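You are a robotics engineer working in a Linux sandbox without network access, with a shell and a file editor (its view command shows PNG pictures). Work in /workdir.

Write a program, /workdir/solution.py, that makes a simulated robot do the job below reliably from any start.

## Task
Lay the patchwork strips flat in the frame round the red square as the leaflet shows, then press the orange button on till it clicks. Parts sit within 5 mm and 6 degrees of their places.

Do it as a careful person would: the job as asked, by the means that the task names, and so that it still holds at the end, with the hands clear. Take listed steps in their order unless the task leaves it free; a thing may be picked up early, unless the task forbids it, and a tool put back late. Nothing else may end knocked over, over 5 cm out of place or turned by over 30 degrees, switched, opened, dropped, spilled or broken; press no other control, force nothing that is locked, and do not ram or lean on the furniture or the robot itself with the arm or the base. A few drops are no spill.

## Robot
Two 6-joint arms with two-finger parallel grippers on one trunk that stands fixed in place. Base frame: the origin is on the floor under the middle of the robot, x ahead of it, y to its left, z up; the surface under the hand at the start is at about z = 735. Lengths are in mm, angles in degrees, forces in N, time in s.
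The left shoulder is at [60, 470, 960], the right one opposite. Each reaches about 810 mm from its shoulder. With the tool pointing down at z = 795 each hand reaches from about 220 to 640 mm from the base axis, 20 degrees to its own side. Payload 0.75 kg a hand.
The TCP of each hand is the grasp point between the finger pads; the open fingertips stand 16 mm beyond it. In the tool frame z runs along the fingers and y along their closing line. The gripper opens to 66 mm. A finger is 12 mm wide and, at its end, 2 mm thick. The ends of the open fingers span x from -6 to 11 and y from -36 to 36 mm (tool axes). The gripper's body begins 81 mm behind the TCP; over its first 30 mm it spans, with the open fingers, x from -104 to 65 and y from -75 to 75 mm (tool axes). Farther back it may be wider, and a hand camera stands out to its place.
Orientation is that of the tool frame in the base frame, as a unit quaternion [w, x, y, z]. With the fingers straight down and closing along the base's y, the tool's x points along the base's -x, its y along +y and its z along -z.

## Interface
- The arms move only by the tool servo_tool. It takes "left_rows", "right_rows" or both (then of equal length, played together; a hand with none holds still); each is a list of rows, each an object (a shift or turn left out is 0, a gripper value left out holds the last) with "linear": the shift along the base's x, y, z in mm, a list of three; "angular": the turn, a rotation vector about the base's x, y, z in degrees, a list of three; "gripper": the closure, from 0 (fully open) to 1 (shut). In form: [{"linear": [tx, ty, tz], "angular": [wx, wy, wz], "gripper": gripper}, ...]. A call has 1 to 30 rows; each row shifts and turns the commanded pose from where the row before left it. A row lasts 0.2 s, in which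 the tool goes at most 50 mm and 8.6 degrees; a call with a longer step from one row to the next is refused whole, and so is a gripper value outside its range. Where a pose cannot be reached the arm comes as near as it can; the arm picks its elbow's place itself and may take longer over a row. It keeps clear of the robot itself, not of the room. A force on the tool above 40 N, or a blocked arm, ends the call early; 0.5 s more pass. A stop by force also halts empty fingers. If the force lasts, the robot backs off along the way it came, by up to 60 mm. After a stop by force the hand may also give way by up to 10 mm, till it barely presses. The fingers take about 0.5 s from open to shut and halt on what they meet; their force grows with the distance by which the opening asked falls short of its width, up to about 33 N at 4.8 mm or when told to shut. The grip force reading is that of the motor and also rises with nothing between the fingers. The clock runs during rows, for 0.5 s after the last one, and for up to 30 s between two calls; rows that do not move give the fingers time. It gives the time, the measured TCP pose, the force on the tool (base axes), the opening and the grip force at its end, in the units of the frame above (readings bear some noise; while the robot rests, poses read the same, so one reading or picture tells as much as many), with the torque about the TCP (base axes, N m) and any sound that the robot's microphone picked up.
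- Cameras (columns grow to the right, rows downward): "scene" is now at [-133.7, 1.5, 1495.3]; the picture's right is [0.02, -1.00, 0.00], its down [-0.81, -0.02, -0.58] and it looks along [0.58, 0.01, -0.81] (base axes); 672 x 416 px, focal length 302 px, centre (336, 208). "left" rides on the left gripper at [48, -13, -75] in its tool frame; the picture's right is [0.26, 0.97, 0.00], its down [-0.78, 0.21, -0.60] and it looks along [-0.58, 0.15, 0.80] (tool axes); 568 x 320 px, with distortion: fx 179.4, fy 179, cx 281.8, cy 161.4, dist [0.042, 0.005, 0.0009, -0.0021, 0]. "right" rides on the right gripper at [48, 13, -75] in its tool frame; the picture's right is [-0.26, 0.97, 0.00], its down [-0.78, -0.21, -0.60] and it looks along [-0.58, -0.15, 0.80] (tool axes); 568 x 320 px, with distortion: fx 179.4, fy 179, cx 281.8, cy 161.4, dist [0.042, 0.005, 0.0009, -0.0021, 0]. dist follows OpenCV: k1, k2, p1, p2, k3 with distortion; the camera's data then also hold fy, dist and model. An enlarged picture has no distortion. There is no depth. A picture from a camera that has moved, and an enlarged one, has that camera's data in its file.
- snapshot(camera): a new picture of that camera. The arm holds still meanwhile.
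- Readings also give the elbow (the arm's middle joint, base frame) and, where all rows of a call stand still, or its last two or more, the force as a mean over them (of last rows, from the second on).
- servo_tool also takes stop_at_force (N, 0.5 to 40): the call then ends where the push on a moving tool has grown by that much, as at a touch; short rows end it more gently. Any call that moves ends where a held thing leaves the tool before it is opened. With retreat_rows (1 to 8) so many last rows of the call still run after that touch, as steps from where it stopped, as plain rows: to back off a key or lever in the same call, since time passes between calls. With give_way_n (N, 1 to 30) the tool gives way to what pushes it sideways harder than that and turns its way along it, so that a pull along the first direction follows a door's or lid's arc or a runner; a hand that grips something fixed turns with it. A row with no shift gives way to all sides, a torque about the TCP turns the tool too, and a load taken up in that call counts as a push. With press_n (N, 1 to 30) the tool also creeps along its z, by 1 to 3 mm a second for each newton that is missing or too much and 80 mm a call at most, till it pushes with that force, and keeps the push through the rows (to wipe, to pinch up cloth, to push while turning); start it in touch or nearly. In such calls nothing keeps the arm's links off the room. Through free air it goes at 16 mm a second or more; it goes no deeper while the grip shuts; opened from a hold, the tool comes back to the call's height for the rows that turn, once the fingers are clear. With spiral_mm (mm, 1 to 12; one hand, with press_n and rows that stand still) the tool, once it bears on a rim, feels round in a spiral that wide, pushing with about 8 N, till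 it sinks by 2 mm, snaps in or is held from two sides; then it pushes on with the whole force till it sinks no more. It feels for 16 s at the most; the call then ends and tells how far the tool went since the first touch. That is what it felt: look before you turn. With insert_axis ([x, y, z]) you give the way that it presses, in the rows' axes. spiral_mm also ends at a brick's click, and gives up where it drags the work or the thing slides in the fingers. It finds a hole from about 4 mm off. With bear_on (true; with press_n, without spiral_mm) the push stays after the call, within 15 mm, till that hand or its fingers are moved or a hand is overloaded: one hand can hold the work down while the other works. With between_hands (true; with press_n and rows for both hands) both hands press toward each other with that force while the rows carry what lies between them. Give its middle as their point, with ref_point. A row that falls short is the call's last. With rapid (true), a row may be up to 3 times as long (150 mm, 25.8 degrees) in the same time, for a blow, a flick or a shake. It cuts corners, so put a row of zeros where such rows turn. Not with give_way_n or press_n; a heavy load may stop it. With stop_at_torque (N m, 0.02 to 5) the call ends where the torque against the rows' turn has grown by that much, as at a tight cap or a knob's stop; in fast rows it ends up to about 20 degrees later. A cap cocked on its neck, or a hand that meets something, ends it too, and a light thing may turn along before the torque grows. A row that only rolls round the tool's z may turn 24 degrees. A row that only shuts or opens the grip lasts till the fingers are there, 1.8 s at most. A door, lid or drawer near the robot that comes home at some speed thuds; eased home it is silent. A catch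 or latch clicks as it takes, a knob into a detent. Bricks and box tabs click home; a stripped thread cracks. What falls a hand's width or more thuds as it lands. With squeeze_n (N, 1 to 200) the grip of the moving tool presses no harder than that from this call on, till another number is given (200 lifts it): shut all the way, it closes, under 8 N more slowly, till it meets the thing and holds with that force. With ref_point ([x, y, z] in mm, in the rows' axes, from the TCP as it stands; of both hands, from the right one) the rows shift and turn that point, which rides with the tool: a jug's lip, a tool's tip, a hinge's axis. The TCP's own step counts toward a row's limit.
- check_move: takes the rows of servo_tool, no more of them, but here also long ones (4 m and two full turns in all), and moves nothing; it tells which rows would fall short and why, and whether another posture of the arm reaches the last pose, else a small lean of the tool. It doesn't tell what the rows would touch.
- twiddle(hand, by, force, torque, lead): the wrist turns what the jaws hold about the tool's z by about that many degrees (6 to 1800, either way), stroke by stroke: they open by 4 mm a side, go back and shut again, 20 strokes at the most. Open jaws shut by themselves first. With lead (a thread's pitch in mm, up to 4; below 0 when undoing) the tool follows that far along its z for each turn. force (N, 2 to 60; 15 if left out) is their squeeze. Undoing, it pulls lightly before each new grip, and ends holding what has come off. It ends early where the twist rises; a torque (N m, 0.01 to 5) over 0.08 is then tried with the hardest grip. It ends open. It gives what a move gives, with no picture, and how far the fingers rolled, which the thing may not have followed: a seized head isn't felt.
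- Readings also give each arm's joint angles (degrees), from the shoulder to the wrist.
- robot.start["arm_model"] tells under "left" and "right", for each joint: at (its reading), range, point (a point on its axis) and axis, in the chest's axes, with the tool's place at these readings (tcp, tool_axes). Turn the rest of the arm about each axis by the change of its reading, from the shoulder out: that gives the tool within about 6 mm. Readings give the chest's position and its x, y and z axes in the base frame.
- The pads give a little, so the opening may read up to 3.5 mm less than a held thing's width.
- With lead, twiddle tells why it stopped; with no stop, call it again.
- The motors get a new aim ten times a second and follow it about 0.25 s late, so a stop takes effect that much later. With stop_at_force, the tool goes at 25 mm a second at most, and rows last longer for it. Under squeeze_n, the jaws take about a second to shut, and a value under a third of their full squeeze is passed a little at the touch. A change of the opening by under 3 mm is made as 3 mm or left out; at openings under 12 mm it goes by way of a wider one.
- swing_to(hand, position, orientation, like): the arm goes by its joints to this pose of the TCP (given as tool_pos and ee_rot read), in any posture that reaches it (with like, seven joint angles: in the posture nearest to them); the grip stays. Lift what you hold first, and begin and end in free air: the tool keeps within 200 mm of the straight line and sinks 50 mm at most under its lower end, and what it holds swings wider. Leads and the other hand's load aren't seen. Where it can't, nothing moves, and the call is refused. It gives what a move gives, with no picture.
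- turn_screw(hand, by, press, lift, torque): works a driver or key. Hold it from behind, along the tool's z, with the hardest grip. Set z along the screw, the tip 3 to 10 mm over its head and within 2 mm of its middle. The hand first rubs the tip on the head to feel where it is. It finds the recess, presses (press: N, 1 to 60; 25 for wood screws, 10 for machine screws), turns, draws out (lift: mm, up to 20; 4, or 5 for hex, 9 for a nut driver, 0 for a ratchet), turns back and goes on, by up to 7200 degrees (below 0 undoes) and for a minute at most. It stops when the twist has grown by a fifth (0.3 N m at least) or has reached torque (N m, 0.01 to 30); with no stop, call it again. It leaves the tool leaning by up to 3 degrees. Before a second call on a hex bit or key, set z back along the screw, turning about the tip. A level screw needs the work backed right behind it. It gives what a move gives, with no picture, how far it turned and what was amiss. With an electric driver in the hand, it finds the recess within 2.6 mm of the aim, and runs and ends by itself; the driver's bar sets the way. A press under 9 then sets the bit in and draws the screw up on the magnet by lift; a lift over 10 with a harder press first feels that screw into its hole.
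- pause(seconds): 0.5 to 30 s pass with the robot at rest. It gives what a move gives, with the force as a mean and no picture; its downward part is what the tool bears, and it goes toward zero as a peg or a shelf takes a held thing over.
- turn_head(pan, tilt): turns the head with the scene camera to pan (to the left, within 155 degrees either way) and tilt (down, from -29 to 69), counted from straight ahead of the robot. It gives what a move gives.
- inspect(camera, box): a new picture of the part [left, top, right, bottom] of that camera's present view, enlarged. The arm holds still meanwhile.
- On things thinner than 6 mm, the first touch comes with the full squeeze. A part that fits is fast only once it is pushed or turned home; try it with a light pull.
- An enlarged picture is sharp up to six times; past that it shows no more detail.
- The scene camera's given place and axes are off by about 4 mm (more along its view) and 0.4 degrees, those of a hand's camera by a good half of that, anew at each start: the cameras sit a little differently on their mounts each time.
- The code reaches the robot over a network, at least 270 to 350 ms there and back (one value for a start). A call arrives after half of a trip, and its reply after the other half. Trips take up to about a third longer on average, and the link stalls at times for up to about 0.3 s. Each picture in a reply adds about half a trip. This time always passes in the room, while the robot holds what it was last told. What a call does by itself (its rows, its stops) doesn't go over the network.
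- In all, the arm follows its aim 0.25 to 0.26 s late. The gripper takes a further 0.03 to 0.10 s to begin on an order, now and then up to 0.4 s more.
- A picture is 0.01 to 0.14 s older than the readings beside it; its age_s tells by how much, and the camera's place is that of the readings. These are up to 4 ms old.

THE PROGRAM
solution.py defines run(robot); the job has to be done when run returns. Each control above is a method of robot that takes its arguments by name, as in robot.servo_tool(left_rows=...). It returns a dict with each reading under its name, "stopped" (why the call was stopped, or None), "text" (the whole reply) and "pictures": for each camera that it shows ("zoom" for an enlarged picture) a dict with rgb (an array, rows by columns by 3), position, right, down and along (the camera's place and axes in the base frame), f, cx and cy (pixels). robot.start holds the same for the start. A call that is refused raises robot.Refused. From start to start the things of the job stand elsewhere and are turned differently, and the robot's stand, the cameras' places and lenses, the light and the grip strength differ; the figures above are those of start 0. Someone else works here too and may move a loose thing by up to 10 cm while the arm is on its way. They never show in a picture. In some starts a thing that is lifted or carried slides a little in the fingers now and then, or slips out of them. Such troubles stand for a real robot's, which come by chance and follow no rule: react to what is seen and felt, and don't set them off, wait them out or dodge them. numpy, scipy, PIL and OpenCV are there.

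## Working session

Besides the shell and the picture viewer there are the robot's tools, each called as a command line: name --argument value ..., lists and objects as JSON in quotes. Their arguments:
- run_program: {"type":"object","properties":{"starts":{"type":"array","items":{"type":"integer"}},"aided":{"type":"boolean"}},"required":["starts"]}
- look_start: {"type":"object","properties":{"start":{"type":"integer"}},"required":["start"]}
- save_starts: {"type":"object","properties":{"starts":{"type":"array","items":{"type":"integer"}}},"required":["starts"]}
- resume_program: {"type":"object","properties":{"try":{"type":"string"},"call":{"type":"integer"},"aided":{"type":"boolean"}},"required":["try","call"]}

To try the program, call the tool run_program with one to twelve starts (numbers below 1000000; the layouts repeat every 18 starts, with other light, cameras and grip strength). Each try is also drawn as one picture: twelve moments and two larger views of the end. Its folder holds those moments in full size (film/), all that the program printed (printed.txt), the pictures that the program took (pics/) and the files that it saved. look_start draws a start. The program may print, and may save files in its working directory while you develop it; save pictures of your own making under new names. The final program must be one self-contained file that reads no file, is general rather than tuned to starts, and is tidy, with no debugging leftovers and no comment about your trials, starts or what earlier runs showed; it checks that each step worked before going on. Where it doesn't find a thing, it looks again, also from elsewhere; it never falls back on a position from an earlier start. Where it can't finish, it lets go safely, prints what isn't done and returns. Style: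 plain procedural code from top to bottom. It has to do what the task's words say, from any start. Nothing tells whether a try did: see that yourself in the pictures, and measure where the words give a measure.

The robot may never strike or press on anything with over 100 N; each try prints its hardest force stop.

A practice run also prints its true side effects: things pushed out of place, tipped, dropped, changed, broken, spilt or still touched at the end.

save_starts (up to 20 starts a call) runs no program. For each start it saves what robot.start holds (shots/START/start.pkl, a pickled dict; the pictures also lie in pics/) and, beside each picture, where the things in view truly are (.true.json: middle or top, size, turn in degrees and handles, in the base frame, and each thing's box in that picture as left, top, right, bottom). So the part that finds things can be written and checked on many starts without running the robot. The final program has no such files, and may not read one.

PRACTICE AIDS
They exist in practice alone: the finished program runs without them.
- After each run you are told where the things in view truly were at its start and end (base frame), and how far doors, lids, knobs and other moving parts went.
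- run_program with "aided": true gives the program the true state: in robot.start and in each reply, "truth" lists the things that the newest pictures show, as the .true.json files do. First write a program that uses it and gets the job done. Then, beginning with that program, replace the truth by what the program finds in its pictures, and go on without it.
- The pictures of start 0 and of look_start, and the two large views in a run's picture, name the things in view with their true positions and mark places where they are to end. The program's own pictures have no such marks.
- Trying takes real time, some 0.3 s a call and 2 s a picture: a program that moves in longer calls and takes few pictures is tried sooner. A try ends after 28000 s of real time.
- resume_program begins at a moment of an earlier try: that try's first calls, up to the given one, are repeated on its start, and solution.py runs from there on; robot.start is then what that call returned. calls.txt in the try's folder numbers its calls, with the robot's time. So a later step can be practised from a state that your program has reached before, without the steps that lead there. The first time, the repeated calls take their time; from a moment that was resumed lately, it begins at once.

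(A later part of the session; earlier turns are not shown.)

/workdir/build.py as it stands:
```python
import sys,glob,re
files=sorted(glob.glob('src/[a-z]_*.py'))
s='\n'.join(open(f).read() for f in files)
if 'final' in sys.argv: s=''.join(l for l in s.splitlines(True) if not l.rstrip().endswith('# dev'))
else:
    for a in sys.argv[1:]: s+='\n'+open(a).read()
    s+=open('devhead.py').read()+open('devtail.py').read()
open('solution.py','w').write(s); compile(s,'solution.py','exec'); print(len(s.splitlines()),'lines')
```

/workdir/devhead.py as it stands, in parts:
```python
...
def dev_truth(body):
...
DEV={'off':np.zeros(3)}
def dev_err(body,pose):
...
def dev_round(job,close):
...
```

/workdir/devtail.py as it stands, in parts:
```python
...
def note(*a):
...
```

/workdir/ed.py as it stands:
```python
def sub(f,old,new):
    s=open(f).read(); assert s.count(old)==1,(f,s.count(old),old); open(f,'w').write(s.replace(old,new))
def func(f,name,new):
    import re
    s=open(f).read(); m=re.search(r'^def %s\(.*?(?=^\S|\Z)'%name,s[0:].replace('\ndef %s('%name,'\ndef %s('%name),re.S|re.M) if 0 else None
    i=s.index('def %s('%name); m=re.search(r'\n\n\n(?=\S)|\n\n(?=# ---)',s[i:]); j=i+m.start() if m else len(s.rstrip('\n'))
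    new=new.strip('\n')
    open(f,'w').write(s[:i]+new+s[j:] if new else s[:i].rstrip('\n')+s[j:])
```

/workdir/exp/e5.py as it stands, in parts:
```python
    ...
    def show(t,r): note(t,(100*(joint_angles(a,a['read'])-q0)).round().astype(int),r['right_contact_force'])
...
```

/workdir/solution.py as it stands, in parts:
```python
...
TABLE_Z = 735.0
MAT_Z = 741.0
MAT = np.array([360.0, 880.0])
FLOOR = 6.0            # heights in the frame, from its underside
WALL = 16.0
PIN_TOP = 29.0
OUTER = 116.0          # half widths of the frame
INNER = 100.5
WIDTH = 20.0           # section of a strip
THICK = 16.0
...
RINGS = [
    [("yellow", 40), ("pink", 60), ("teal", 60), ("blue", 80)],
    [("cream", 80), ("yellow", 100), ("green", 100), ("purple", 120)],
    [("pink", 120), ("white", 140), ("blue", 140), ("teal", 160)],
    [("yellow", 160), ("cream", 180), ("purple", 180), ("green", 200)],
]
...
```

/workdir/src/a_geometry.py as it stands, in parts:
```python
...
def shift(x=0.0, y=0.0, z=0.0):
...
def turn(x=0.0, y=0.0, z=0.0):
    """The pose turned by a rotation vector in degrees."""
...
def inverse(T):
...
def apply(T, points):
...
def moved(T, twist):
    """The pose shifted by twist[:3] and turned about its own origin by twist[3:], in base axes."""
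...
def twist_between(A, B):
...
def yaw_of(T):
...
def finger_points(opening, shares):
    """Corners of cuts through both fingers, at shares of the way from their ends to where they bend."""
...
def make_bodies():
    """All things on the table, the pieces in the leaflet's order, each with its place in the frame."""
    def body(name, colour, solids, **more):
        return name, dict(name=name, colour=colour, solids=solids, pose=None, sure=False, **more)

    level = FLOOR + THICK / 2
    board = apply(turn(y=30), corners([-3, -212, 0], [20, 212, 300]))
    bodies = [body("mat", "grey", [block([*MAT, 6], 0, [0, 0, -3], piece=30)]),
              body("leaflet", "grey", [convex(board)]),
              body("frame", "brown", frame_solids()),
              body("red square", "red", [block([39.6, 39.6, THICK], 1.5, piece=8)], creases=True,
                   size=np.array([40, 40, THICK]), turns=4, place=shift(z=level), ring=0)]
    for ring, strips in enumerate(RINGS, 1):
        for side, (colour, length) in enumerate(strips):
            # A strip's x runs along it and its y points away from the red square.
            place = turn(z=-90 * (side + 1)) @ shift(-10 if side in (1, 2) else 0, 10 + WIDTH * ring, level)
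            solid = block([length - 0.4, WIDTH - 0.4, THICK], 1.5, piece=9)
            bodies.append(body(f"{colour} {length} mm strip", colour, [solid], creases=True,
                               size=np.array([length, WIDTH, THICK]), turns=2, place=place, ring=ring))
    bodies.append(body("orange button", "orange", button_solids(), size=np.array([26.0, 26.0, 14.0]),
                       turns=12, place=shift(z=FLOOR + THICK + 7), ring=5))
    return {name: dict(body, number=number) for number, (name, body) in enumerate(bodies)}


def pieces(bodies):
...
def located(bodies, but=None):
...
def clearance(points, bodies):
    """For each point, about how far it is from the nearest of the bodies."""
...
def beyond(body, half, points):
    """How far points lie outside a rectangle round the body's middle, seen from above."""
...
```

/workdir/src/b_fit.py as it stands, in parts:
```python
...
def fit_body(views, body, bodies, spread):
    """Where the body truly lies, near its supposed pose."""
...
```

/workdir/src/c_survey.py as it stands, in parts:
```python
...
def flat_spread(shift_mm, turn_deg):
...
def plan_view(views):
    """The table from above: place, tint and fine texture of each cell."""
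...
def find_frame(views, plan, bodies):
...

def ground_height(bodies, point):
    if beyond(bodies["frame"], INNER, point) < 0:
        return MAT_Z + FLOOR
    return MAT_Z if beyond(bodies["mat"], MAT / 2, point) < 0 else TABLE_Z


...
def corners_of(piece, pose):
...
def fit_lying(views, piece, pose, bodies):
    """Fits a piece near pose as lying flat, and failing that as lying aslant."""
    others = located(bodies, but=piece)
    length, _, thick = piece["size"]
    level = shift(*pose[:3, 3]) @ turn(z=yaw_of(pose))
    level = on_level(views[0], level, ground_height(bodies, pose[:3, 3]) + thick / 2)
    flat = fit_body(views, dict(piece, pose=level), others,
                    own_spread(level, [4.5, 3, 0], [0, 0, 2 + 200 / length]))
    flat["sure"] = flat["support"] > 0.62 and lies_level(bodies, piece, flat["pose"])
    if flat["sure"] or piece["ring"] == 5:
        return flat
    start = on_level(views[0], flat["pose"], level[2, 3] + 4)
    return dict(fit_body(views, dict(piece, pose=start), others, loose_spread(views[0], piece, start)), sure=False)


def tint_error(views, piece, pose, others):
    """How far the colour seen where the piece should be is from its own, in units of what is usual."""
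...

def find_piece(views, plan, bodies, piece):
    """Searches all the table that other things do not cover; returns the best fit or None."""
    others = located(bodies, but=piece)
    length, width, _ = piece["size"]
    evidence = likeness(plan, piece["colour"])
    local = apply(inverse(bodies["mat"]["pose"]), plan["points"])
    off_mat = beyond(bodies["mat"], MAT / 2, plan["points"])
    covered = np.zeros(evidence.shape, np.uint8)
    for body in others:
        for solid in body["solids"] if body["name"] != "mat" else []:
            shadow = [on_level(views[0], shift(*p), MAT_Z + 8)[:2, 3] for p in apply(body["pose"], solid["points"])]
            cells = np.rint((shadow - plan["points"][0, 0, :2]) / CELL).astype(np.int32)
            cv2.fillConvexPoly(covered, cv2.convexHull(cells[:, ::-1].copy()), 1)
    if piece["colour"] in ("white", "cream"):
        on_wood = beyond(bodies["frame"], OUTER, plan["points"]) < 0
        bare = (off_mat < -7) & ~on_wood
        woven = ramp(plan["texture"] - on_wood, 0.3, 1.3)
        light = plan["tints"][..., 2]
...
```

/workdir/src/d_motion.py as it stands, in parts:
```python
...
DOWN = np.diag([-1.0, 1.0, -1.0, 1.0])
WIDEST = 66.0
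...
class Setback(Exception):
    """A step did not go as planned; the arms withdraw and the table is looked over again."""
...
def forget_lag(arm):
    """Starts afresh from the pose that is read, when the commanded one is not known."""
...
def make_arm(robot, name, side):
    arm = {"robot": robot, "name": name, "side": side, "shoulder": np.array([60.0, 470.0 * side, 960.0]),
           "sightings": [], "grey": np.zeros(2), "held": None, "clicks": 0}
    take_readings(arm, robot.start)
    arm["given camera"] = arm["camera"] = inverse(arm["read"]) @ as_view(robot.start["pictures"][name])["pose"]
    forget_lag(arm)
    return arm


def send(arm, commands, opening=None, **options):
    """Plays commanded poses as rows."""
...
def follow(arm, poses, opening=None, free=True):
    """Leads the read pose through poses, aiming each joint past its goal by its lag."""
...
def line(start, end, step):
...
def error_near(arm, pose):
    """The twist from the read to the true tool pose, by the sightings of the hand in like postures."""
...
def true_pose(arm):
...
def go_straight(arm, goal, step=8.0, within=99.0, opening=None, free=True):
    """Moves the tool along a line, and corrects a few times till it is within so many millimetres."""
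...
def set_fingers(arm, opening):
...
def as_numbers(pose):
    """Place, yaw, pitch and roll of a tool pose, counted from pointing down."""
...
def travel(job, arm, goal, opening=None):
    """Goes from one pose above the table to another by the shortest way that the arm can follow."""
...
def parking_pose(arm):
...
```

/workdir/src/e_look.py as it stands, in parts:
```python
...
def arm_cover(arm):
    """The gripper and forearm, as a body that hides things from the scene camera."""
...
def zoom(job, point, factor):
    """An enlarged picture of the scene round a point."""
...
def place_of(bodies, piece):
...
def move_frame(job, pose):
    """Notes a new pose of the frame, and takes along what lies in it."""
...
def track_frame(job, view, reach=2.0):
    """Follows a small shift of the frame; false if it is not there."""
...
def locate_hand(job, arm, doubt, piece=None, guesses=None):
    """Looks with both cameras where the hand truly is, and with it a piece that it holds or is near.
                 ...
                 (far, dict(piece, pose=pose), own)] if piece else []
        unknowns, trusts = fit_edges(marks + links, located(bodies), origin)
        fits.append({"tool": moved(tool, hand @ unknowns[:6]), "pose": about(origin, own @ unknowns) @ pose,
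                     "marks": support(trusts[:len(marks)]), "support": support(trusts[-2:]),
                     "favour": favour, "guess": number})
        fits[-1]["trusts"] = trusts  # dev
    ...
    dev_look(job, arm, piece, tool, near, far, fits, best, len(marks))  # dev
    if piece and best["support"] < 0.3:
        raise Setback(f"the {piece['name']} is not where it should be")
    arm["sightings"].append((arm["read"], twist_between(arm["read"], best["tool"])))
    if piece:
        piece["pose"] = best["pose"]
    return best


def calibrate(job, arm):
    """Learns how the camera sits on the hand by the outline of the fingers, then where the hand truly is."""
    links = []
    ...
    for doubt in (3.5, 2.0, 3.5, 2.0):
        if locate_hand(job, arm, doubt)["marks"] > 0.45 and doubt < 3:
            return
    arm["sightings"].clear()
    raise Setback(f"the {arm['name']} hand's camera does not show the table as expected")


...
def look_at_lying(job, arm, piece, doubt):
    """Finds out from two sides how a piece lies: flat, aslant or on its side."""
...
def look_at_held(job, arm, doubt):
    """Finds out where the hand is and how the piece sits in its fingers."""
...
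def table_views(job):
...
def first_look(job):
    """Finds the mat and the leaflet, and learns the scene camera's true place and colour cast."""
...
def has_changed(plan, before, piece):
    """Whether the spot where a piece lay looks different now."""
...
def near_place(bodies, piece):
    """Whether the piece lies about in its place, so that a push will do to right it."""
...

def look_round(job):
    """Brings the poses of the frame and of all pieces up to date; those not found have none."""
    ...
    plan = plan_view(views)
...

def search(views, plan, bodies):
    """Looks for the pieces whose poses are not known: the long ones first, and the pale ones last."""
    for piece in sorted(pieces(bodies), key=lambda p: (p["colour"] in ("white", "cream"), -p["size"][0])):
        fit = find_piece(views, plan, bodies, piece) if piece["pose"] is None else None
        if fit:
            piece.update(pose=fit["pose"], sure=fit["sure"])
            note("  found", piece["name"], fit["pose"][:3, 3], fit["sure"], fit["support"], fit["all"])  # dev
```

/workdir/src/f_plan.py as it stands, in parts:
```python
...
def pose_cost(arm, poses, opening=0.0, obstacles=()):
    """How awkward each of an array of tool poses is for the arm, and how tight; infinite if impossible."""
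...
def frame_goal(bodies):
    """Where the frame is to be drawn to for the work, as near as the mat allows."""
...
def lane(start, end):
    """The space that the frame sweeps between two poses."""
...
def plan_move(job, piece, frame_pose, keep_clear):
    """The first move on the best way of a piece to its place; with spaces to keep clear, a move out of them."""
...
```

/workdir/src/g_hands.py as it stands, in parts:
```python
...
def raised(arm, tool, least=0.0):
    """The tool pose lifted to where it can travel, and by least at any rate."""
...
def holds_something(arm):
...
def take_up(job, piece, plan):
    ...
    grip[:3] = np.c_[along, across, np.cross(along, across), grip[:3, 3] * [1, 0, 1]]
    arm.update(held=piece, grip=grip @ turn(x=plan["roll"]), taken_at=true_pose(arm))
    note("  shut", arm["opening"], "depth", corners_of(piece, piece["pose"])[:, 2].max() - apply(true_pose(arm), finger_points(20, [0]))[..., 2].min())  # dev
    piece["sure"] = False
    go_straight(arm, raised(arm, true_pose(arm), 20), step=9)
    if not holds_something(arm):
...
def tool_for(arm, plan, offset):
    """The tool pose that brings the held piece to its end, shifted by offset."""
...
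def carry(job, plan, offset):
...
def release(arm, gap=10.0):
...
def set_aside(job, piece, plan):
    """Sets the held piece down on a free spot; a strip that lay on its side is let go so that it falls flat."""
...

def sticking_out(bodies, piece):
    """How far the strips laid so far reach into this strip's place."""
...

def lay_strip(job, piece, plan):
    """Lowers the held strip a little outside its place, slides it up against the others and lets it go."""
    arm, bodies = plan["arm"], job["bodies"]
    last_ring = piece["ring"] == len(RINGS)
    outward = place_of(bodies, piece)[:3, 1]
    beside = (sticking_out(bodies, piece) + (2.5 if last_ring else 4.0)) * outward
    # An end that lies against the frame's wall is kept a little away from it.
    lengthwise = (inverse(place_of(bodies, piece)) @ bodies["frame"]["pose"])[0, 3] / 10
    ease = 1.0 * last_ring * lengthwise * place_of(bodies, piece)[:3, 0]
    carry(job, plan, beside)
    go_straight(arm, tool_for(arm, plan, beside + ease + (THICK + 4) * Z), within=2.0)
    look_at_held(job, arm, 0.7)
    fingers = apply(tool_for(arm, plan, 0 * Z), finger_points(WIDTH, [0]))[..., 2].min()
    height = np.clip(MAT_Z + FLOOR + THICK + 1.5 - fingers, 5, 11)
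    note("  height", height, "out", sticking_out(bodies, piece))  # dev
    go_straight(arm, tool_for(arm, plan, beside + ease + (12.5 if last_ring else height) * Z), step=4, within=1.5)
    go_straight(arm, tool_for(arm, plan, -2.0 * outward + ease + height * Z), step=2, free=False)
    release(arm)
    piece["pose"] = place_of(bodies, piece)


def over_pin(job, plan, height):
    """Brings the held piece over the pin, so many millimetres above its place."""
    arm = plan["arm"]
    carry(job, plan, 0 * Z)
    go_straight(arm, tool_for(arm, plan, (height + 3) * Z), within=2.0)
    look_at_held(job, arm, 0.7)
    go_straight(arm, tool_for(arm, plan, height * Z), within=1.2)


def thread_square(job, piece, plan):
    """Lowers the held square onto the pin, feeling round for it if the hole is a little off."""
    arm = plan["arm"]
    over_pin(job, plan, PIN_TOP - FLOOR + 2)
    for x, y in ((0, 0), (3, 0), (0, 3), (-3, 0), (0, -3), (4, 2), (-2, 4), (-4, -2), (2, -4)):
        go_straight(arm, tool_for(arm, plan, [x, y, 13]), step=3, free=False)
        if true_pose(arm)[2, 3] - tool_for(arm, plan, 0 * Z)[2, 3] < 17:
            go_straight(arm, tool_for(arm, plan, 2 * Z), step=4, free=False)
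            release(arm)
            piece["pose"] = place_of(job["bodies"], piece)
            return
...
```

```bash
cd /workdir && python3 - <<'EOF'
from ed import *
A,B,C,D,E,F,G=['src/'+n+'.py' for n in 'a_geometry b_fit c_survey d_motion e_look f_plan g_hands'.split()]
sub(A,'pose=None, sure=False, **more)','pose=None, sure=False, laid=False, tries=0, **more)')
func(C,'ground_height','''
def ground_height(bodies, piece, point):
    """The height of what a piece would lie on with its middle at this point."""
    below = [other["pose"][2, 3] + THICK / 2 for other in pieces(bodies) if other["name"] != piece["name"]
             and other["pose"] is not None and other["sure"] and beyond(other, other["size"][:2] / 2, point) < 1]
    if beyond(bodies["frame"], INNER, point) < 0:
        below.append(MAT_Z + FLOOR)
    return max(below + [MAT_Z if beyond(bodies["mat"], MAT / 2, point) < 0 else TABLE_Z])
''')
sub(C,'ground_height(bodies, pose[:3, 3])','ground_height(bodies, piece, pose[:3, 3])')
sub(E,'ground_height(bodies, pose[:3, 3])','ground_height(bodies, piece, pose[:3, 3])')
sub(C,'''def find_piece(views, plan, bodies, piece):
    """Searches all the table that other things do not cover; returns the best fit or None."""''','''def find_piece(views, plan, bodies, piece, ruled_out):
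    """Searches all the table but where the things ruled out are seen; returns the best fit or None."""''')
sub(C,'''    for body in others:
        for solid in body["solids"] if''','''    for body in ruled_out:
        for solid in body["solids"] if''')
sub(E,'''    if piece and best["support"] < 0.3:
        raise Setback(f"the {piece['name']} is not where it should be")
''','''    if piece and best["support"] < 0.3:
        raise Setback(f"the {piece['name']} is not where it should be")
    if best["marks"] < 0.6 * arm["usual support"]:
        raise Setback("the table does not look as it did")
''')
sub(E,'''    if piece:
        piece["pose"] = best["pose"]
    return best
''','''    if piece:
        piece["pose"] = best["pose"]
    return dict(best, views=[dict(near, pose=best["tool"] @ arm["camera"], covers=arm_cover(arm)[1:]), far])
''')
sub(E,'''        if locate_hand(job, arm, doubt)["marks"] > 0.45 and doubt < 3:
            return
''','''        agreement = locate_hand(job, arm, doubt)["marks"]
        if agreement > 0.45 and doubt < 3:
            arm["usual support"] = agreement
            return
''')
sub(D,'"held": None, "clicks": 0}','"held": None, "clicks": 0, "usual support": 0.0}')
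func(E,'look_round','''
def misfit(bodies, piece):
    """How far a piece sticks out of its place: outward, at either end, and upward."""
    local = apply(inverse(place_of(bodies, piece)), corners_of(piece, piece["pose"]))
    return (local @ np.array([Y, X, -X, Z]).T).max(0) - piece["size"][[1, 0, 0, 2]] / 2


def check_laid(bodies, views, but=None):
    """Follows small shifts of the pieces in the frame; one that is not seen in its place loses its pose."""
    for piece in pieces(bodies):
        if piece["laid"] and piece["pose"] is None:
            piece.update(pose=place_of(bodies, piece), sure=True)
        if piece is not but and near_place(bodies, piece):
            others = located(bodies, but=piece)
            fit = fit_body(views, piece, others, flat_spread(1.3, 0.3 + 50 / piece["size"][0]))
            wrong = tint_error(views, piece, fit["pose"], others)
            if but is None and (fit["support"] < 0.45 or wrong > 0.7): note("  weak", piece["name"], fit["support"], wrong)  # dev
            if fit["support"] - 0.2 * wrong > 0.1:
                piece["pose"] = fit["pose"]
            elif but is None:
                piece["pose"] = None


def look_round(job):
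    """Brings the poses of the frame and of all pieces up to date; those not found have none."""
    bodies, frame = job["bodies"], job["bodies"]["frame"]
    views = table_views(job)
    plan = plan_view(views)
    close = None if frame["pose"] is None else zoom(job, frame["pose"][:3, 3], 5.2)
    if close is None or not track_frame(job, close, 3.0):
        pose = find_frame(views, plan, bodies)
        if pose is None:
            raise Setback("the frame is not to be seen")
        frame.update(sure=True, pose=pose if frame["pose"] is None else frame["pose"])
        move_frame(job, pose)
        close = zoom(job, pose[:3, 3], 5.2)
        track_frame(job, close)
    check_laid(bodies, [close])
    for piece in located(bodies):
        handled = piece.pop("handled", False)
        if "size" in piece and not near_place(bodies, piece) and (handled or has_changed(plan, job["plan"], piece)):
            piece["pose"] = None
    job["plan"] = plan
    search(views, plan, bodies)
    dev_round(job, close)  # dev
''')
func(E,'search','''
def search(views, plan, bodies):
    """Looks for the pieces whose poses are not known: the long ones first, and the pale ones last."""
    for piece in sorted(pieces(bodies), key=lambda p: (p["colour"] in ("white", "cream"), -p["size"][0])):
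        if piece["pose"] is not None:
            continue
        fits = [find_piece(views, plan, bodies, piece, located(bodies))]
        if piece["tries"] and not (fits[0] and fits[0]["sure"]):
            # What has been in a hand may have come to lie on other pieces.
            alike = [body for body in located(bodies) if "size" not in body or body["colour"] == piece["colour"]]
            fits.append(find_piece(views, plan, bodies, piece, alike))
        if any(fits):
            fit = max(filter(None, fits), key=lambda fit: fit["merit"])
            piece.update(pose=fit["pose"], sure=fit["sure"], laid=False)
            if piece["tries"] or not fit["sure"] or BOT.n > 12: note("  found", piece["name"], fit["pose"][:3, 3], fit["sure"], fit["support"], np.array(fit["all"]), dev_err(piece, fit["pose"]))  # dev


def search_from_above(job, piece):
    """Flies the hands' cameras over the table for a piece that the scene camera does not show."""
    bodies = job["bodies"]
    for arm in job["arms"]:
        for x, y in ((-80, 420), (40, 300), (-80, 120)):
            above = bodies["mat"]["pose"] @ shift(x, y * arm["side"], 200)
            travel(job, arm, above @ turn(y=-10) @ DOWN, WIDEST)
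            views = locate_hand(job, arm, 2.5)["views"][:1]
            search(views, plan_view(views), bodies)
            if piece["pose"] is not None:
                return
        travel(job, arm, parking_pose(arm))
    raise Setback(f"the {piece['name']} is nowhere to be seen")
''')
s=open(G).read(); s=s[:s.index('def sticking_out(')]
s=s.replace('''    arm.update(held=piece, grip=grip @ turn(x=plan["roll"]), taken_at=true_pose(arm))
''','''    arm.update(held=piece, grip=grip @ turn(x=plan["roll"]))
    arm["taken from"] = true_pose(arm) @ arm["grip"]
''').replace('''    piece["sure"] = False
    go_straight(arm, raised(arm, true_pose(arm), 20), step=9)''','''    piece.update(sure=False, laid=False)
    go_straight(arm, raised(arm, true_pose(arm), 20), step=9)''')
s+='''def lay_strip(job, piece, plan):
    """Lowers the held strip a little outside its place, slides it up against the others and lets it go."""
    arm = plan["arm"]
    carry(job, plan, 6 * place_of(job["bodies"], piece)[:3, 1])
    along, outward = place_of(job["bodies"], piece)[:3, :2].T
    # An end that is to lie against the frame's wall is kept a little away from it.
    ease = (piece["ring"] == len(RINGS)) * inverse(piece["place"])[0, 3] / 10 * along
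    go_straight(arm, tool_for(arm, plan, ease + 6 * outward + (THICK + 4) * Z), within=2.5)
    look_at_held(job, arm, 0.7)
    fingers = apply(tool_for(arm, plan, 0 * Z), finger_points(WIDTH, [0]))[..., 2].min()
    height = np.clip(MAT_Z + FLOOR + THICK + 2 - fingers, WALL - FLOOR + 1 if piece["ring"] == len(RINGS) else 6, 11)
    go_straight(arm, tool_for(arm, plan, ease + 6 * outward + height * Z), step=4, within=1.7)
    dev_step(job, arm, piece, "low %.1f" % height)  # dev
    go_straight(arm, tool_for(arm, plan, ease - 3.5 * outward + height * Z), step=2, free=False)
    dev_step(job, arm, piece, "snug")  # dev
    stopped_at = np.clip(twist_between(tool_for(arm, plan, 0 * Z), true_pose(arm))[:3] @ outward, -1.5, 0.5)
    go_straight(arm, tool_for(arm, plan, ease + stopped_at * outward + (height - 1) * Z), within=1.7, free=False)
    dev_step(job, arm, piece, "easy")  # dev
    release(arm, 6)
    dev_step(job, arm, piece, "free")  # dev
    piece["pose"] = place_of(job["bodies"], piece)


def press(arm, force, **options):
    """Presses straight down with so many newtons."""
    send(arm, [arm["command"]] * 12, press_n=force, **options)
    note("PRESS", BOT.last["text"].split("clock:")[0][:400], BOT.last["text"].split("head pan")[1][20:400])  # dev
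    forget_lag(arm)


def fit_on_pin(job, piece, plan):
    """Lowers the held square or button onto the pin, and feels round for it if the hole is a little off."""
    arm = plan["arm"]
    clear = PIN_TOP - piece["place"][2, 3] + piece["size"][2] / 2
    carry(job, plan, 0 * Z)
    go_straight(arm, tool_for(arm, plan, (clear + 6) * Z), within=2.5)
    look_at_held(job, arm, 0.7)
    go_straight(arm, tool_for(arm, plan, (clear + 2) * Z), within=1.3)
    dev_step(job, arm, piece, "over")  # dev
    go_straight(arm, tool_for(arm, plan, (clear - 4) * Z), step=2, free=False)
    dev_step(job, arm, piece, "on")  # dev
    arm["clicks"] = 0
    press(arm, 5 if piece["ring"] == 0 else 26, spiral_mm=5, insert_axis=[0, 0, -1])
    dev_step(job, arm, piece, "pressed")  # dev
    if twist_between(tool_for(arm, plan, 0 * Z), true_pose(arm))[2] > clear - 1.5 and not arm["clicks"]:
        raise Setback(f"the {piece['name']} does not go onto the pin")
    piece["clicked"] = arm["clicks"] > 0
    release(arm)
    dev_step(job, arm, piece, "free")  # dev
    piece["pose"] = place_of(job["bodies"], piece)


def withdraw(job, arm):
    """Puts back what the hand still holds, and takes the arm out of the scene camera's way."""
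    if holds_something(arm):
        back = arm["taken from"] @ inverse(arm["grip"])
        go_straight(arm, raised(arm, true_pose(arm), 5), step=10)
        travel(job, arm, raised(arm, back, 20))
        go_straight(arm, shift(z=2) @ back, step=5, free=False)
        release(arm)
    elif arm["held"]:
        arm["held"]["pose"], arm["held"] = None, None
    if np.linalg.norm(twist_between(arm["read"], parking_pose(arm))[:3]) > 50:
        follow(arm, line(arm["read"], raised(arm, arm["read"], 15), 10))
        travel(job, arm, parking_pose(arm))


def look_after(job, arm, piece):
    """Lifts the hand off a piece in the frame, and looks how it and its neighbours have come to lie."""
    go_straight(arm, raised(arm, true_pose(arm), 15), step=8)
    set_fingers(arm, 55)
    piece["sure"] = True
    fit = look_at_lying(job, arm, piece, 0.7)
    check_laid(job["bodies"], fit["views"], but=piece)
    piece["laid"] = piece["sure"] and near_place(job["bodies"], piece) and (
        piece["turns"] > 2 or misfit(job["bodies"], piece).max() < 3.5)
    note("AFTER", piece["name"], piece["laid"], misfit(job["bodies"], piece))  # dev


def move_piece(job, piece, frame_pose, keep_clear):
    plan = plan_move(job, piece, frame_pose, keep_clear)
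    take_up(job, piece, plan)
    if plan["base"] is job["bodies"]["mat"]:
        set_aside(job, piece, plan)
        return
    if piece["turns"] == 2:
        lay_strip(job, piece, plan)
    else:
        fit_on_pin(job, piece, plan)
    look_after(job, plan["arm"], piece)


def stances_at_edge(opening, depth):
    """Tool poses with the fingers' ends so deep against an edge that runs along y, to push it along x."""
    stances = []
    for yaw in range(0, 360, 180 if opening else 45):
        for lean in range(-36, 43, 6):
            pose = turn(z=yaw) @ turn(y=-lean) @ DOWN
            fingers = apply(pose, finger_points(opening, np.linspace(0, 0.4, 15))).reshape(-1, 3)
            lowest = fingers[:, 2].min()
            front = fingers[fingers[:, 2] < lowest + max(depth - 1.5, 0.3), 0].max()
            stances.append(shift(-front, 0, -depth - lowest) @ pose)
    return np.array(stances)


def stand_by(job, edge, opening, depth, first, last):
    """Brings the handier arm's fingers to an edge in the frame's axes, for a stroke between two offsets from it.

    Returns the arm and its pose at the end of the stroke.
    """
    bodies, frame = job["bodies"], job["bodies"]["frame"]
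    strokes = edge @ np.array([shift(*first), shift(*last)]) @ stances_at_edge(opening, depth)[:, None]
    leans = np.degrees(np.arccos(-strokes[:, 0, 2, 2].clip(-1, 1)))
    costs = np.array([pose_cost(arm, frame["pose"] @ strokes, opening, [bodies["mat"], bodies["leaflet"]]).max(1)
                      for arm in job["arms"]]) + 0.5 * (leans / 25) ** 2
    if np.isinf(costs.min()):
        raise Setback("out of reach")
    a, k = np.unravel_index(costs.argmin(), costs.shape)
    arm, (start, end) = job["arms"][a], strokes[k]
    note("STAND", arm["name"], as_numbers(frame["pose"] @ end), costs.min())  # dev
    travel(job, arm, raised(arm, frame["pose"] @ start, 20), opening)
    locate_hand(job, arm, 2.0)
    go_straight(arm, shift(z=14) @ frame["pose"] @ start, within=2.5)
    locate_hand(job, arm, 0.7)
    go_straight(arm, frame["pose"] @ start, step=5, within=1.7)
    return arm, frame["pose"] @ end


def slide_frame(job, distance):
    """Draws the frame nearer, or pushes it away, by its near wall with two spread fingers."""
    frame = job["bodies"]["frame"]
    edge, depth = (shift(-OUTER, 0, WALL), 9) if distance > 0 else (shift(-INNER, 0, WALL) @ turn(z=180), 6.5)
    note("SLIDE", distance)  # dev
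    arm, end = stand_by(job, edge, WIDEST, depth, -5 * X, abs(distance) * X)
    error = error_near(arm, arm["read"])
    for pose in line(true_pose(arm), end, 30):
        follow(arm, line(arm["read"], moved(pose, -error), 6))
        note("      miss", twist_between(moved(pose, -error), arm["read"]), arm["force"])  # dev
    arm["sightings"].append((arm["read"], error))
    go_straight(arm, shift(*-4 * np.sign(distance) * frame["pose"][:3, 0] + 2 * Z) @ true_pose(arm), step=2)
    move_frame(job, frame["pose"] @ shift(distance))


def push_home(job, piece):
    """Pushes a strip that sticks out of its place by its side or its end, or presses down what stands proud."""
    bodies, (length, width, thick) = job["bodies"], piece["size"]
    out = misfit(bodies, piece)
    side = np.argmax(np.r_[out[:3], np.minimum(out[3], 2.5)])
    note("PUSH", piece["name"], side, out)  # dev
    if side == 3:
        tipped = (inverse(place_of(bodies, piece)) @ piece["pose"])[0, 2]
        edge = piece["place"] @ shift(np.clip(-15 * tipped, -0.3, 0.3) * length, 0, thick / 2)
        arm, end = stand_by(job, edge, 0, 0, (out[3] + 5) * Z, -7 * Z)
    else:
        edge = piece["place"] @ turn(z=(-90, 180, 0)[side]) @ shift(-(length if side else width) / 2, 0, thick / 2)
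        opening = 0 if side else min(length - 20, WIDEST)
        arm, end = stand_by(job, edge, opening, 9 if piece["ring"] < 3 else 5, -(out[side] + 6) * X,
                            (0.7 if side else 3.5) * X)
    start = true_pose(arm)
    dev_step(job, arm, piece, "ready")  # dev
    go_straight(arm, end, step=2, free=False)
    dev_step(job, arm, piece, "pushed")  # dev
    go_straight(arm, start, step=4, free=False)
    piece["pose"] = place_of(bodies, piece)
    look_after(job, arm, piece)


def press_home(job, button):
    """Presses with shut fingers on the button that sits on the pin but has not clicked."""
    arm, end = stand_by(job, button["place"] @ shift(z=button["size"][2] / 2), 0, 0, 11 * Z, 0 * Z)
    go_straight(arm, end, step=3, free=False)
    arm["clicks"] = 0
    press(arm, 30, insert_axis=[0, 0, -1])
    button["clicked"] = arm["clicks"] > 0
    look_after(job, arm, button)
'''
open(G,'w').write(s)
open('src/h_task.py','w').write('''
# ---------------------------------------------------------------- the job

MOST_TRIES = 12        # for any one piece, and for the frame


def in_place(bodies, piece):
    return piece["laid"] and near_place(bodies, piece) and (piece["turns"] > 2 or misfit(bodies, piece).max() < 5)


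def try_once_more(body):
    body["tries"] += 1
    return body["tries"] <= MOST_TRIES


def next_step(job):
    """Does what the table, as last seen, calls for; false when the job is done or cannot be done."""
    bodies, frame, button = job["bodies"], job["bodies"]["frame"], job["bodies"]["orange button"]
    todo = [piece for piece in pieces(bodies) if not in_place(bodies, piece)]
    begun = any(near_place(bodies, piece) for piece in pieces(bodies))
    goal = frame_goal(bodies)
    draw = (inverse(goal) @ frame["pose"])[0, 3]
    if begun or draw < 20:
        goal, draw = frame["pose"], 0
    space = lane(frame["pose"], goal)
    in_way = [piece for piece in todo[0 if draw else 1:] if piece["pose"] is not None
              and not near_place(bodies, piece) and clearance(corners_of(piece, piece["pose"]), [space]).min() < (6 if draw else -8)]
    askew = [piece for piece in todo if near_place(bodies, piece) and piece["turns"] == 2]
    back = (inverse(frame["pose"]) @ job.get("frame's place", frame["pose"]))[0, 3]
    body = (in_way or [frame] * bool(draw) or askew[::-1] or todo or [frame if button["clicked"] else button])[0]
    if not try_once_more(body):
        return False
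    if in_way:
        move_piece(job, body, goal, [space])
    elif draw:
        job.setdefault("frame's place", frame["pose"])
        slide_frame(job, -draw)
    elif askew and body["tries"] % 5:
        push_home(job, body)
    elif todo and body["pose"] is None:
        search_from_above(job, body)
    elif todo:
        move_piece(job, body, goal, [])
    elif not button["clicked"]:
        press_home(job, button)
    elif back > 15:
        slide_frame(job, back)
    else:
        return False
    return True


def run(robot):
    arms = [make_arm(robot, "left", 1), make_arm(robot, "right", -1)]
    job = {"robot": robot, "bodies": make_bodies(), "arms": arms}
    bodies = job["bodies"]
    DEV["job"] = job  # dev
    for arm in arms:
        follow(arm, line(arm["read"], parking_pose(arm), 40))
    first_look(job)

    busy, setbacks = True, 0
    while busy and setbacks < 15:
        try:
            for arm in arms:
                withdraw(job, arm)
            look_round(job)
            for arm in arms:
                if not arm["sightings"]:
                    calibrate(job, arm)
                    withdraw(job, arm)
            busy, setbacks = next_step(job), 0
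        except (Setback, robot.Refused) as setback:
            print("Looking again:", setback)
            note("SETBACK", setback)  # dev
            setbacks += 1

    left = [piece["name"] for piece in pieces(bodies) if not in_place(bodies, piece)]
    if left:
        print("Not done. Not in place:", ", ".join(left))
    elif not bodies["orange button"]["clicked"]:
        print("Not done: the button has not clicked.")
    else:
        print("Done: the strips lie in the frame and the button has clicked on.")
''')
sub(A,'turns=12, place','clicked=False, turns=12, place')
open('devhead.py','a').write('''
def dev_step(job,arm,piece,label):
    B=job['bodies']; P=place_of(B,piece); keep=BOT.truth; BOT.truth=BOT.last.get('truth'); q,t=dev_truth(piece),dev_truth(B['frame']); BOT.truth=keep
    out=[]
    if arm['held']: out+=['think',(inverse(P)@true_pose(arm)@arm['grip'])[:3,3]]
    if q and t:
        per=360/piece['turns']; F=shift(*t['centre'][:2],MAT_Z)@turn(z=yaw_of(B['frame']['pose']))
        out+=['true',apply(inverse(F@piece['place']),q['centre']),'yaw %.1f tilt %s'%((q['yaw']-yaw_of(P)+per/2)%per-per/2,q['tilt'])]
    note('   >',label,*out,'F',arm['force'])
''')
open('exp/e7.py','w').write('''
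_ns=next_step
def next_step(job):
    B=job["bodies"]
    for p in pieces(B):
        if p["turns"]==2 and p["number"]>7: p["skip"]=True
    return _ns(job)
_ip=in_place
def in_place(bodies,piece): return (piece.get("skip") and bodies["red square"]["laid"]) or _ip(bodies,piece)
''')
EOF
python3 build.py exp/e7.py; grep -n "find_piece" t5.py
```

```text
1717 lines
18:        f=find_piece(V,plan,B,p); n=f"{p['colour']} {int(p['size'][0])}"
```

run_program --starts '[0,5]' --aided true

```text
start 0: the program ran to its end; ended at 1070 s after 458 calls; force stops 0; side effects: none; picture: runs/011_start0/film.png
truly, at the start (base frame, mm): patchwork frame middle [510.0, -10.0, 755.0], turned -90.0 degrees; red centre square middle [357.0, -85.0, 749.0], turned 89.0 degrees; yellow patchwork strip middle [349.0, -11.0, 749.0], turned -87.0 degrees; pink patchwork strip middle [303.0, -164.0, 749.0], turned 90.0 degrees; teal patchwork strip middle [623.0, 420.0, 749.0], turned -1.0 degrees; blue patchwork strip middle [658.0, 303.0, 749.0], turned 104.0 degrees; cream patchwork strip middle [312.0, -267.0, 749.0], turned -88.0 degrees; yellow patchwork strip middle [557.0, 375.0, 749.0], turned 99.0 degrees; green patchwork strip middle [508.0, -446.0, 749.0], turned 122.0 degrees; purple patchwork strip middle [513.0, -220.0, 749.0], turned -88.0 degrees; pink patchwork strip middle [430.0, 431.0, 749.0], turned -93.0 degrees; white patchwork strip middle [358.0, -230.0, 749.0], turned -90.0 degrees; blue patchwork strip middle [612.0, 324.0, 749.0], turned -90.0 degrees; teal patchwork strip middle [546.0, 220.0, 749.0], turned -90.0 degrees; yellow patchwork strip middle [425.0, -420.0, 749.0], turned 80.0 degrees; cream patchwork strip middle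 [487.0, 304.0, 749.0], turned -89.0 degrees
truly, at the end (base frame, mm): patchwork frame middle [422.0, 6.0, 755.0], turned -89.0 degrees; red centre square middle [417.0, -135.0, 749.0], turned 92.0 degrees; yellow patchwork strip middle [417.0, -258.0, 749.0], turned -6.0 degrees; pink patchwork strip middle [303.0, -164.0, 749.0], turned 90.0 degrees; teal patchwork strip middle [623.0, 420.0, 749.0], turned -1.0 degrees; blue patchwork strip middle [659.0, 304.0, 748.0], turned 103.0 degrees; cream patchwork strip middle [312.0, -267.0, 749.0], turned -88.0 degrees; yellow patchwork strip middle [557.0, 375.0, 749.0], turned 99.0 degrees; green patchwork strip middle [508.0, -446.0, 749.0], turned 122.0 degrees; purple patchwork strip middle [513.0, -220.0, 749.0], turned -88.0 degrees; pink patchwork strip middle [430.0, 431.0, 749.0], turned -93.0 degrees; white patchwork strip middle [358.0, -230.0, 749.0], turned -90.0 degrees; blue patchwork strip middle [612.0, 324.0, 749.0], turned -90.0 degrees; teal patchwork strip middle [546.0, 220.0, 749.0], turned -90.0 degrees; yellow patchwork strip middle [425.0, -420.0, 749.0], turned 80.0 degrees; cream patchwork strip middle [487.0, 304.0, 749.0], turned -89.0 degrees
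Looking again: stopped in row 12 (right hand): it sank and bears again, or is held from two sides; the commanded pose is now the measured one
Looking again: stopped in row 12 (right hand): it sank and bears again, or is held from two sides; the commanded pose is now the measured one
Looking again: stopped in row 12 (right hand): it sank and bears again, or is held from two sides; the commanded pose is now the measured one
Looking again: stopped in row 12 (right hand): it sank and bears again, or is held from two sides; the commanded pose is now the measured one
Looking again: stopped in row 12 (right hand): it sank and bears again, or is held from two sides; the commanded pose is now the measured one
Looking again: stopped in row 12 (right hand): it sank and bears again, or is held from two sides; the commanded pose is now the measured one
Looking again: stopped in row 12 (right hand): it sank and bears again, or is held from two sides; the commanded pose is now the measured one
Looking again: the red square does not go onto the pin
Looking again: stopped in row 12 (right hand): it sank and bears again, or is held from two sides; the commanded pose is now the measured one
Looking again: stopped in row 12 (right hand): it sank and bears again, or is held from two sides; the commanded pose is now the measured one
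Looking again: stopped in row 15 (right hand): the held thing left the tool; the commanded pose is now the measured one
Looking again: the red square is not where it should be
Not done. Not in place: red square, yellow 40 mm strip, pink 60 mm strip, teal 60 mm strip, blue 80 mm strip, cream 80 mm strip, yellow 100 mm strip, green 100 mm strip, purple 120 mm strip, pink 120 mm strip, white 140 mm strip, blue 140 mm strip, teal 160 mm strip, yellow 160 mm strip, cream 180 mm strip, purple 180 mm strip, green 200 mm strip, orange button
calls 458 real 930 cpu 90

start 5: the program ran to its end; ended at 700 s after 344 calls; force stops 2, the hardest at 40 N; side effects: lc hearth on the floor; picture: runs/011_start5/film.png
truly, at the start (base frame, mm): patchwork frame middle [461.0, -52.0, 755.0], turned -89.0 degrees; red centre square middle [295.0, -114.0, 749.0], turned -77.0 degrees; yellow patchwork strip middle [286.0, -11.0, 749.0], turned -130.0 degrees; pink patchwork strip middle [358.0, -212.0, 749.0], turned 156.0 degrees; teal patchwork strip middle [506.0, 347.0, 749.0], turned 177.0 degrees; blue patchwork strip middle [557.0, 139.0, 749.0], turned -87.0 degrees; cream patchwork strip middle [327.0, -375.0, 749.0], turned 125.0 degrees; yellow patchwork strip middle [304.0, 355.0, 749.0], turned -155.0 degrees; green patchwork strip middle [351.0, -512.0, 746.0], turned 171.0 degrees; purple patchwork strip middle [466.0, -262.0, 749.0], turned -87.0 degrees; pink patchwork strip middle [300.0, 156.0, 749.0], turned -89.0 degrees; white patchwork strip middle [280.0, -221.0, 749.0], turned -70.0 degrees; blue patchwork strip middle [559.0, 283.0, 749.0], turned -89.0 degrees; teal patchwork strip middle [494.0, 178.0, 749.0], turned -89.0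 degrees; yellow patchwork strip middle [420.0, -372.0, 749.0], turned 85.0 degrees; cream patchwork strip middle [417.0, 369.0, 749.0], turned 98.0 degrees
truly, at the end (base frame, mm): patchwork frame middle [416.0, -54.0, 755.0], turned -89.0 degrees; yellow patchwork strip middle [251.0, -2.0, 749.0], turned -110.0 degrees; pink patchwork strip middle [358.0, -212.0, 749.0], turned 156.0 degrees; teal patchwork strip middle [506.0, 347.0, 749.0], turned 177.0 degrees; blue patchwork strip middle [557.0, 139.0, 749.0], turned -87.0 degrees; cream patchwork strip middle [327.0, -375.0, 749.0], turned 125.0 degrees; yellow patchwork strip middle [304.0, 355.0, 749.0], turned -155.0 degrees; green patchwork strip middle [351.0, -512.0, 746.0], turned 171.0 degrees; purple patchwork strip middle [466.0, -262.0, 749.0], turned -87.0 degrees; pink patchwork strip middle [300.0, 156.0, 749.0], turned -89.0 degrees; white patchwork strip middle [280.0, -221.0, 749.0], turned -70.0 degrees; blue patchwork strip middle [559.0, 283.0, 749.0], turned -89.0 degrees; teal patchwork strip middle [494.0, 178.0, 749.0], turned -89.0 degrees; yellow patchwork strip middle [420.0, -372.0, 749.0], turned 85.0 degrees; cream patchwork strip middle [417.0, 369.0, 749.0], turned 98.0 degrees; purple patchwork strip middle [540.0, -371.0, 749.0], turned -109.0 degrees
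Looking again: the red square is not in the fingers
Looking again: stopped in row 25 (right hand): the force on the tool passed its limit at 40 N (the readings are from after the stop); the commanded pose is now the measured one
Looking again: the red square is not in the fingers
Looking again: the red square is not where it should be
Looking again: the red square is not in the fingers
Looking again: stopped in row 23 (right hand): the force on the tool passed its limit at 40 N (the readings are from after the stop); the commanded pose is now the measured one
Looking again: the table does not look as it did
Looking again: the table does not look as it did
Looking again: the red square is nowhere to be seen
Looking again: the red square is nowhere to be seen
Looking again: the red square is nowhere to be seen
Looking again: the red square is nowhere to be seen
Looking again: the red square is nowhere to be seen
Not done. Not in place: red square, yellow 40 mm strip, pink 60 mm strip, teal 60 mm strip, blue 80 mm strip, cream 80 mm strip, yellow 100 mm strip, green 100 mm strip, purple 120 mm strip, pink 120 mm strip, white 140 mm strip, blue 140 mm strip, teal 160 mm strip, yellow 160 mm strip, cream 180 mm strip, purple 180 mm strip, green 200 mm strip, orange button
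calls 344 real 577 cpu 112
```

```bash
cd /workdir && grep -n "PLAN red" runs/011_start5/notes.txt | head; awk '/PLAN red/{c++} c>=1 && c<=2' runs/011_start5/notes.txt | cut -c1-200 | head -60; echo; grep -h "  > " runs/011_start0/notes.txt | head -8
```

```text
21:33 PLAN red square right mat cost 3.57 direct inf grip [ -0. -90.   7.] slant 0 roll 0 [243.7 -93.6]
73:92 PLAN red square right frame cost -0.03 direct -0.03 grip [4.6 0.  7. ] slant 0 roll 0 [416.7 -52.6]
97:116 PLAN red square right frame cost -0.03 direct -0.03 grip [4.6 0.  7. ] slant 0 roll 0 [416.7 -52.6]
118:138 PLAN red square right frame cost -0.03 direct -0.03 grip [4.6 0.  7. ] slant 0 roll 0 [416.7 -52.6]
126:146 PLAN red square right frame cost -0.03 direct -0.03 grip [4.6 0.  7. ] slant 0 roll 0 [416.7 -52.5]
150:175 PLAN red square right frame cost -0.03 direct -0.03 grip [4.6 0.  7. ] slant 0 roll 0 [416.7 -52.6]
33 PLAN red square right mat cost 3.57 direct inf grip [ -0. -90.   7.] slant 0 roll 0 [243.7 -93.6]
33     travel 15 0.0
36     look [ 4.6 -1.7 -1.1 -1.2 -0.   0.1] marks 0.79/216 fing 0.70/8 piece 0.93/23 0.62/17 g 0 [0.8, 0.81] [-0.1  0.1  0.   0.   0.   0.5] ERR [-2.1  0.5  0. ] yaw -0.8 tilt 0/0
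37       miss [ 2.2 -2.4 -3.2 -1.3 -1.3  1.8]
38       miss [-0.1  1.  -2.6 -0.3 -0.4  0.1]
40     look [ 0.4  0.3 -0.1  0.2  0.1 -0. ] marks 0.82/133 fing 0.79/12 piece 0.77/24 0.45/10 g 0 [0.68, 0.71] [ 0.2 -0.7  0.   0.   0.  -0.2] ERR [-1.9 -0.2  0. ] yaw -1.1 tilt 0/0
41       miss [ 1.3  1.8 -0.4  0.1 -0.1 -0.4]
42   shut 38.4 depth 11.78
43       miss [ 0.6  2.2  0.4  0.3 -0.   0. ]
43     travel 5 0.0
46     look [ 7.   9.8  5.4  0.5 -0.8  0.9] marks 0.43/70 fing 0.53/20 piece 0.75/16 0.27/24 g 1 [0.39, 0.46] [ 0.6 -0.4 -1.8  3.1  1.2  0.1] ERR [ 2.5 -2.  -7.6] yaw -2.5 tilt 3/35
47       miss [ 2.9 -0.1  5.5  0.4 -0.3 -0.3]
48       miss [ 2.7 -0.4 13.7  0.4 -0.3 -0.2]
50     travel 15 0.0
54     frame [ 0. -0.  0.] 0.75
54   found red square [233.4 -82.2 752.5] False 0.53 [1.] ERR [-4.7  1.4  5.5] yaw -4.2 tilt 10/16
54 ROUND frame [462.1 -51.7] 0.15 
54 PLAN yellow 40 mm strip left mat cost 3.24 direct inf grip [ -4.6 180.    7. ] slant 0 roll 0 [251.7  -0.8]
54     travel 19 0.0
57     look [ 0.2  0.7  2.5 -0.7  1.9 -0.4] marks 0.54/32 fing 0.00/0 piece 0.83/18 0.77/13 g 0 [0.81, 0.82] [-0.1 -0.4  0.   0.   0.  -0.3] ERR [-0.2  0.8  0. ] yaw -0.5 tilt 0/0
58       miss [-0.   0.2 -1.1 -0.   0.4 -0.4]
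60     look [-0.2 -0.4 -0.7  0.1 -0.3  0.2] marks 0.50/41 fing 0.00/0 piece 0.83/18 0.65/10 g 0 [0.77, 0.79] [-0.   0.1  0.   0.   0.  -0.3] ERR [-0.2  0.9  0. ] yaw -0.8 tilt 0/0
61       miss [-0.4  1.1 -1.7 -0.1 -0.1  0.2]
62   shut 18.4 depth 12.88
63       miss [-0.8  2.8 -9.   0.8  0.5 -0. ]
63     travel 3 0.0
66     look [-0.3 -0.2 -2.4  0.3 -1.1  0. ] marks 0.69/40 fing 0.00/0 piece 0.60/8 0.00/0 g 0 [0.6, 0.64] [-0.1 -0.7  0.3 -0.   0.  -0. ] ERR [ 0.2  0.3 -3.6] yaw -0.6 tilt 1/1
67       miss [-0.6  1.   2.4 -0.1 -0.3  0.1]
68       miss [-0.6  0.7  1.6 -0.1 -0.  -0.4]
70     travel 18 0.0
74     frame [ 0. -0. -0.] 0.74
74   found yellow 40 mm strip [252.3   0.6 749. ] True 0.81 [1.2] ERR [0.2 2.3 0. ] yaw -1.0 tilt 0/0
74 ROUND frame [462.1 -51.7] 0.14 
74 SLIDE -47.11
74 STAND right [ 318.1  -52.1  766.5 -179.9    0.     0. ] 0.0
74     travel 24 0.0
77     frame [0.2 0.2 0.1] 0.79
77     look [ 1.1 -2.5  0.2  0.2  0.3  0.4] marks 0.66/95 fing 0.72/16
78       miss [-2.5 -0.7  0.5 -0.   0.2  0.4]
79       miss [-1.4  0.1 -0.1 -0.   0.2  0.4]
81     frame [-0. -0. -0.] 0.76
81     look [ 0.9 -0.6 -0.8 -0.   0.2 -0. ] marks 0.61/79 fing 0.73/15
82       miss [-1.1  1.6  0.5  0.2  0.1 -0.1]
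83       miss [-0.9  1.7  0.5  0.2  0.1 -0.1]
84       miss [-1.  -0.4 -1.3 -0.   0.   0.1]
85       miss [ 9.  -1.4  1.7  0.2 -0.7 -0.3] [ 4.8 -0.5 -0.7]
86       miss [ 3.2  0.2  3.7  0.4 -0.2 -0.2] [7.1 4.2 1.9]
87       miss [-4.6 -1.  -1.6 -0.2  0.3  0.2]
88     travel 25 0.0
92     frame [ 1.5 -0.9 -0.2] 0.78
92   found red square [232.6 -82.6 752.6] False 0.51 [0.9] ERR [-5.5  2.1  5.6] yaw -3.7 tilt 11/16
92 ROUND frame [416.7 -52.6] 0.05 
92 PLAN red square right frame cost -0.03 direct -0.03 grip [4.6 0.  7. ] slant 0 roll 0 [416.7 -52.6]
92     travel 16 0.0
95     look [ 1.3 -4.  -1.5 -1.3 -1.  -0.4] marks 0.59/207 fing 0.86/12 piece 0.59/18 0.53/7 g 1 [0.35, 0.58] [ 2.7  0.4  1.5 -3.  -4.3  3.3] ERR [-2.4  1.4  7.1] yaw 0.3 tilt 16/16
96       miss [-15.9 -26.    9.1  -3.    1.5  -5. ]
97       miss [-15.7 -25.6   9.2  -3.    1.5  -5. ]
98       miss [-15.5 -24.7   9.2  -2.7   1.4  -4.9]
99       miss [-15.5 -24.5   9.1  -2.7   1.4  -4.9]
100       miss [-15.4 -24.3   9.1  -2.7   1.4  -4.9]

139    > over think [ 0.8  1.2 24.9] true [ 1.  1. 26.] yaw -0.2 tilt 1 F [ 2.6  2.3 -0.6]
140    > on think [ 0.2  0.3 18.9] true [-0.  0. 21.] yaw -0.2 tilt 1 F [-5.  -5.2 -1.2]
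168    > over think [-0.4  0.2 24.3] true [ 0.  0. 25.] yaw -0.2 tilt 1 F [ 8.1 10.7 -1.5]
169    > on think [-0.3 -0.2 17.9] true [ 0.  0. 19.] yaw -0.2 tilt 0 F [-1.7 -1.9 -2. ]
199    > over think [ 0.6  0.4 23. ] true [ 1.  1. 25.] yaw -0.2 tilt 1 F [ 1.9  1.  -1.3]
200    > on think [-0.3 -0.  18. ] true [ 0.  0. 19.] yaw -0.2 tilt 1 F [-4.  -4.7 -1.6]
235    > over think [-0.3  0.2 23.4] true [ 0.  0. 24.] yaw -0.1 tilt 1 F [ 4.5  6.5 -1.5]
236    > on think [-0.5 -0.3 21. ] true [ 0.  0. 22.] yaw -0.1 tilt 1 F [-8.2 -8.8 -2. ]
```

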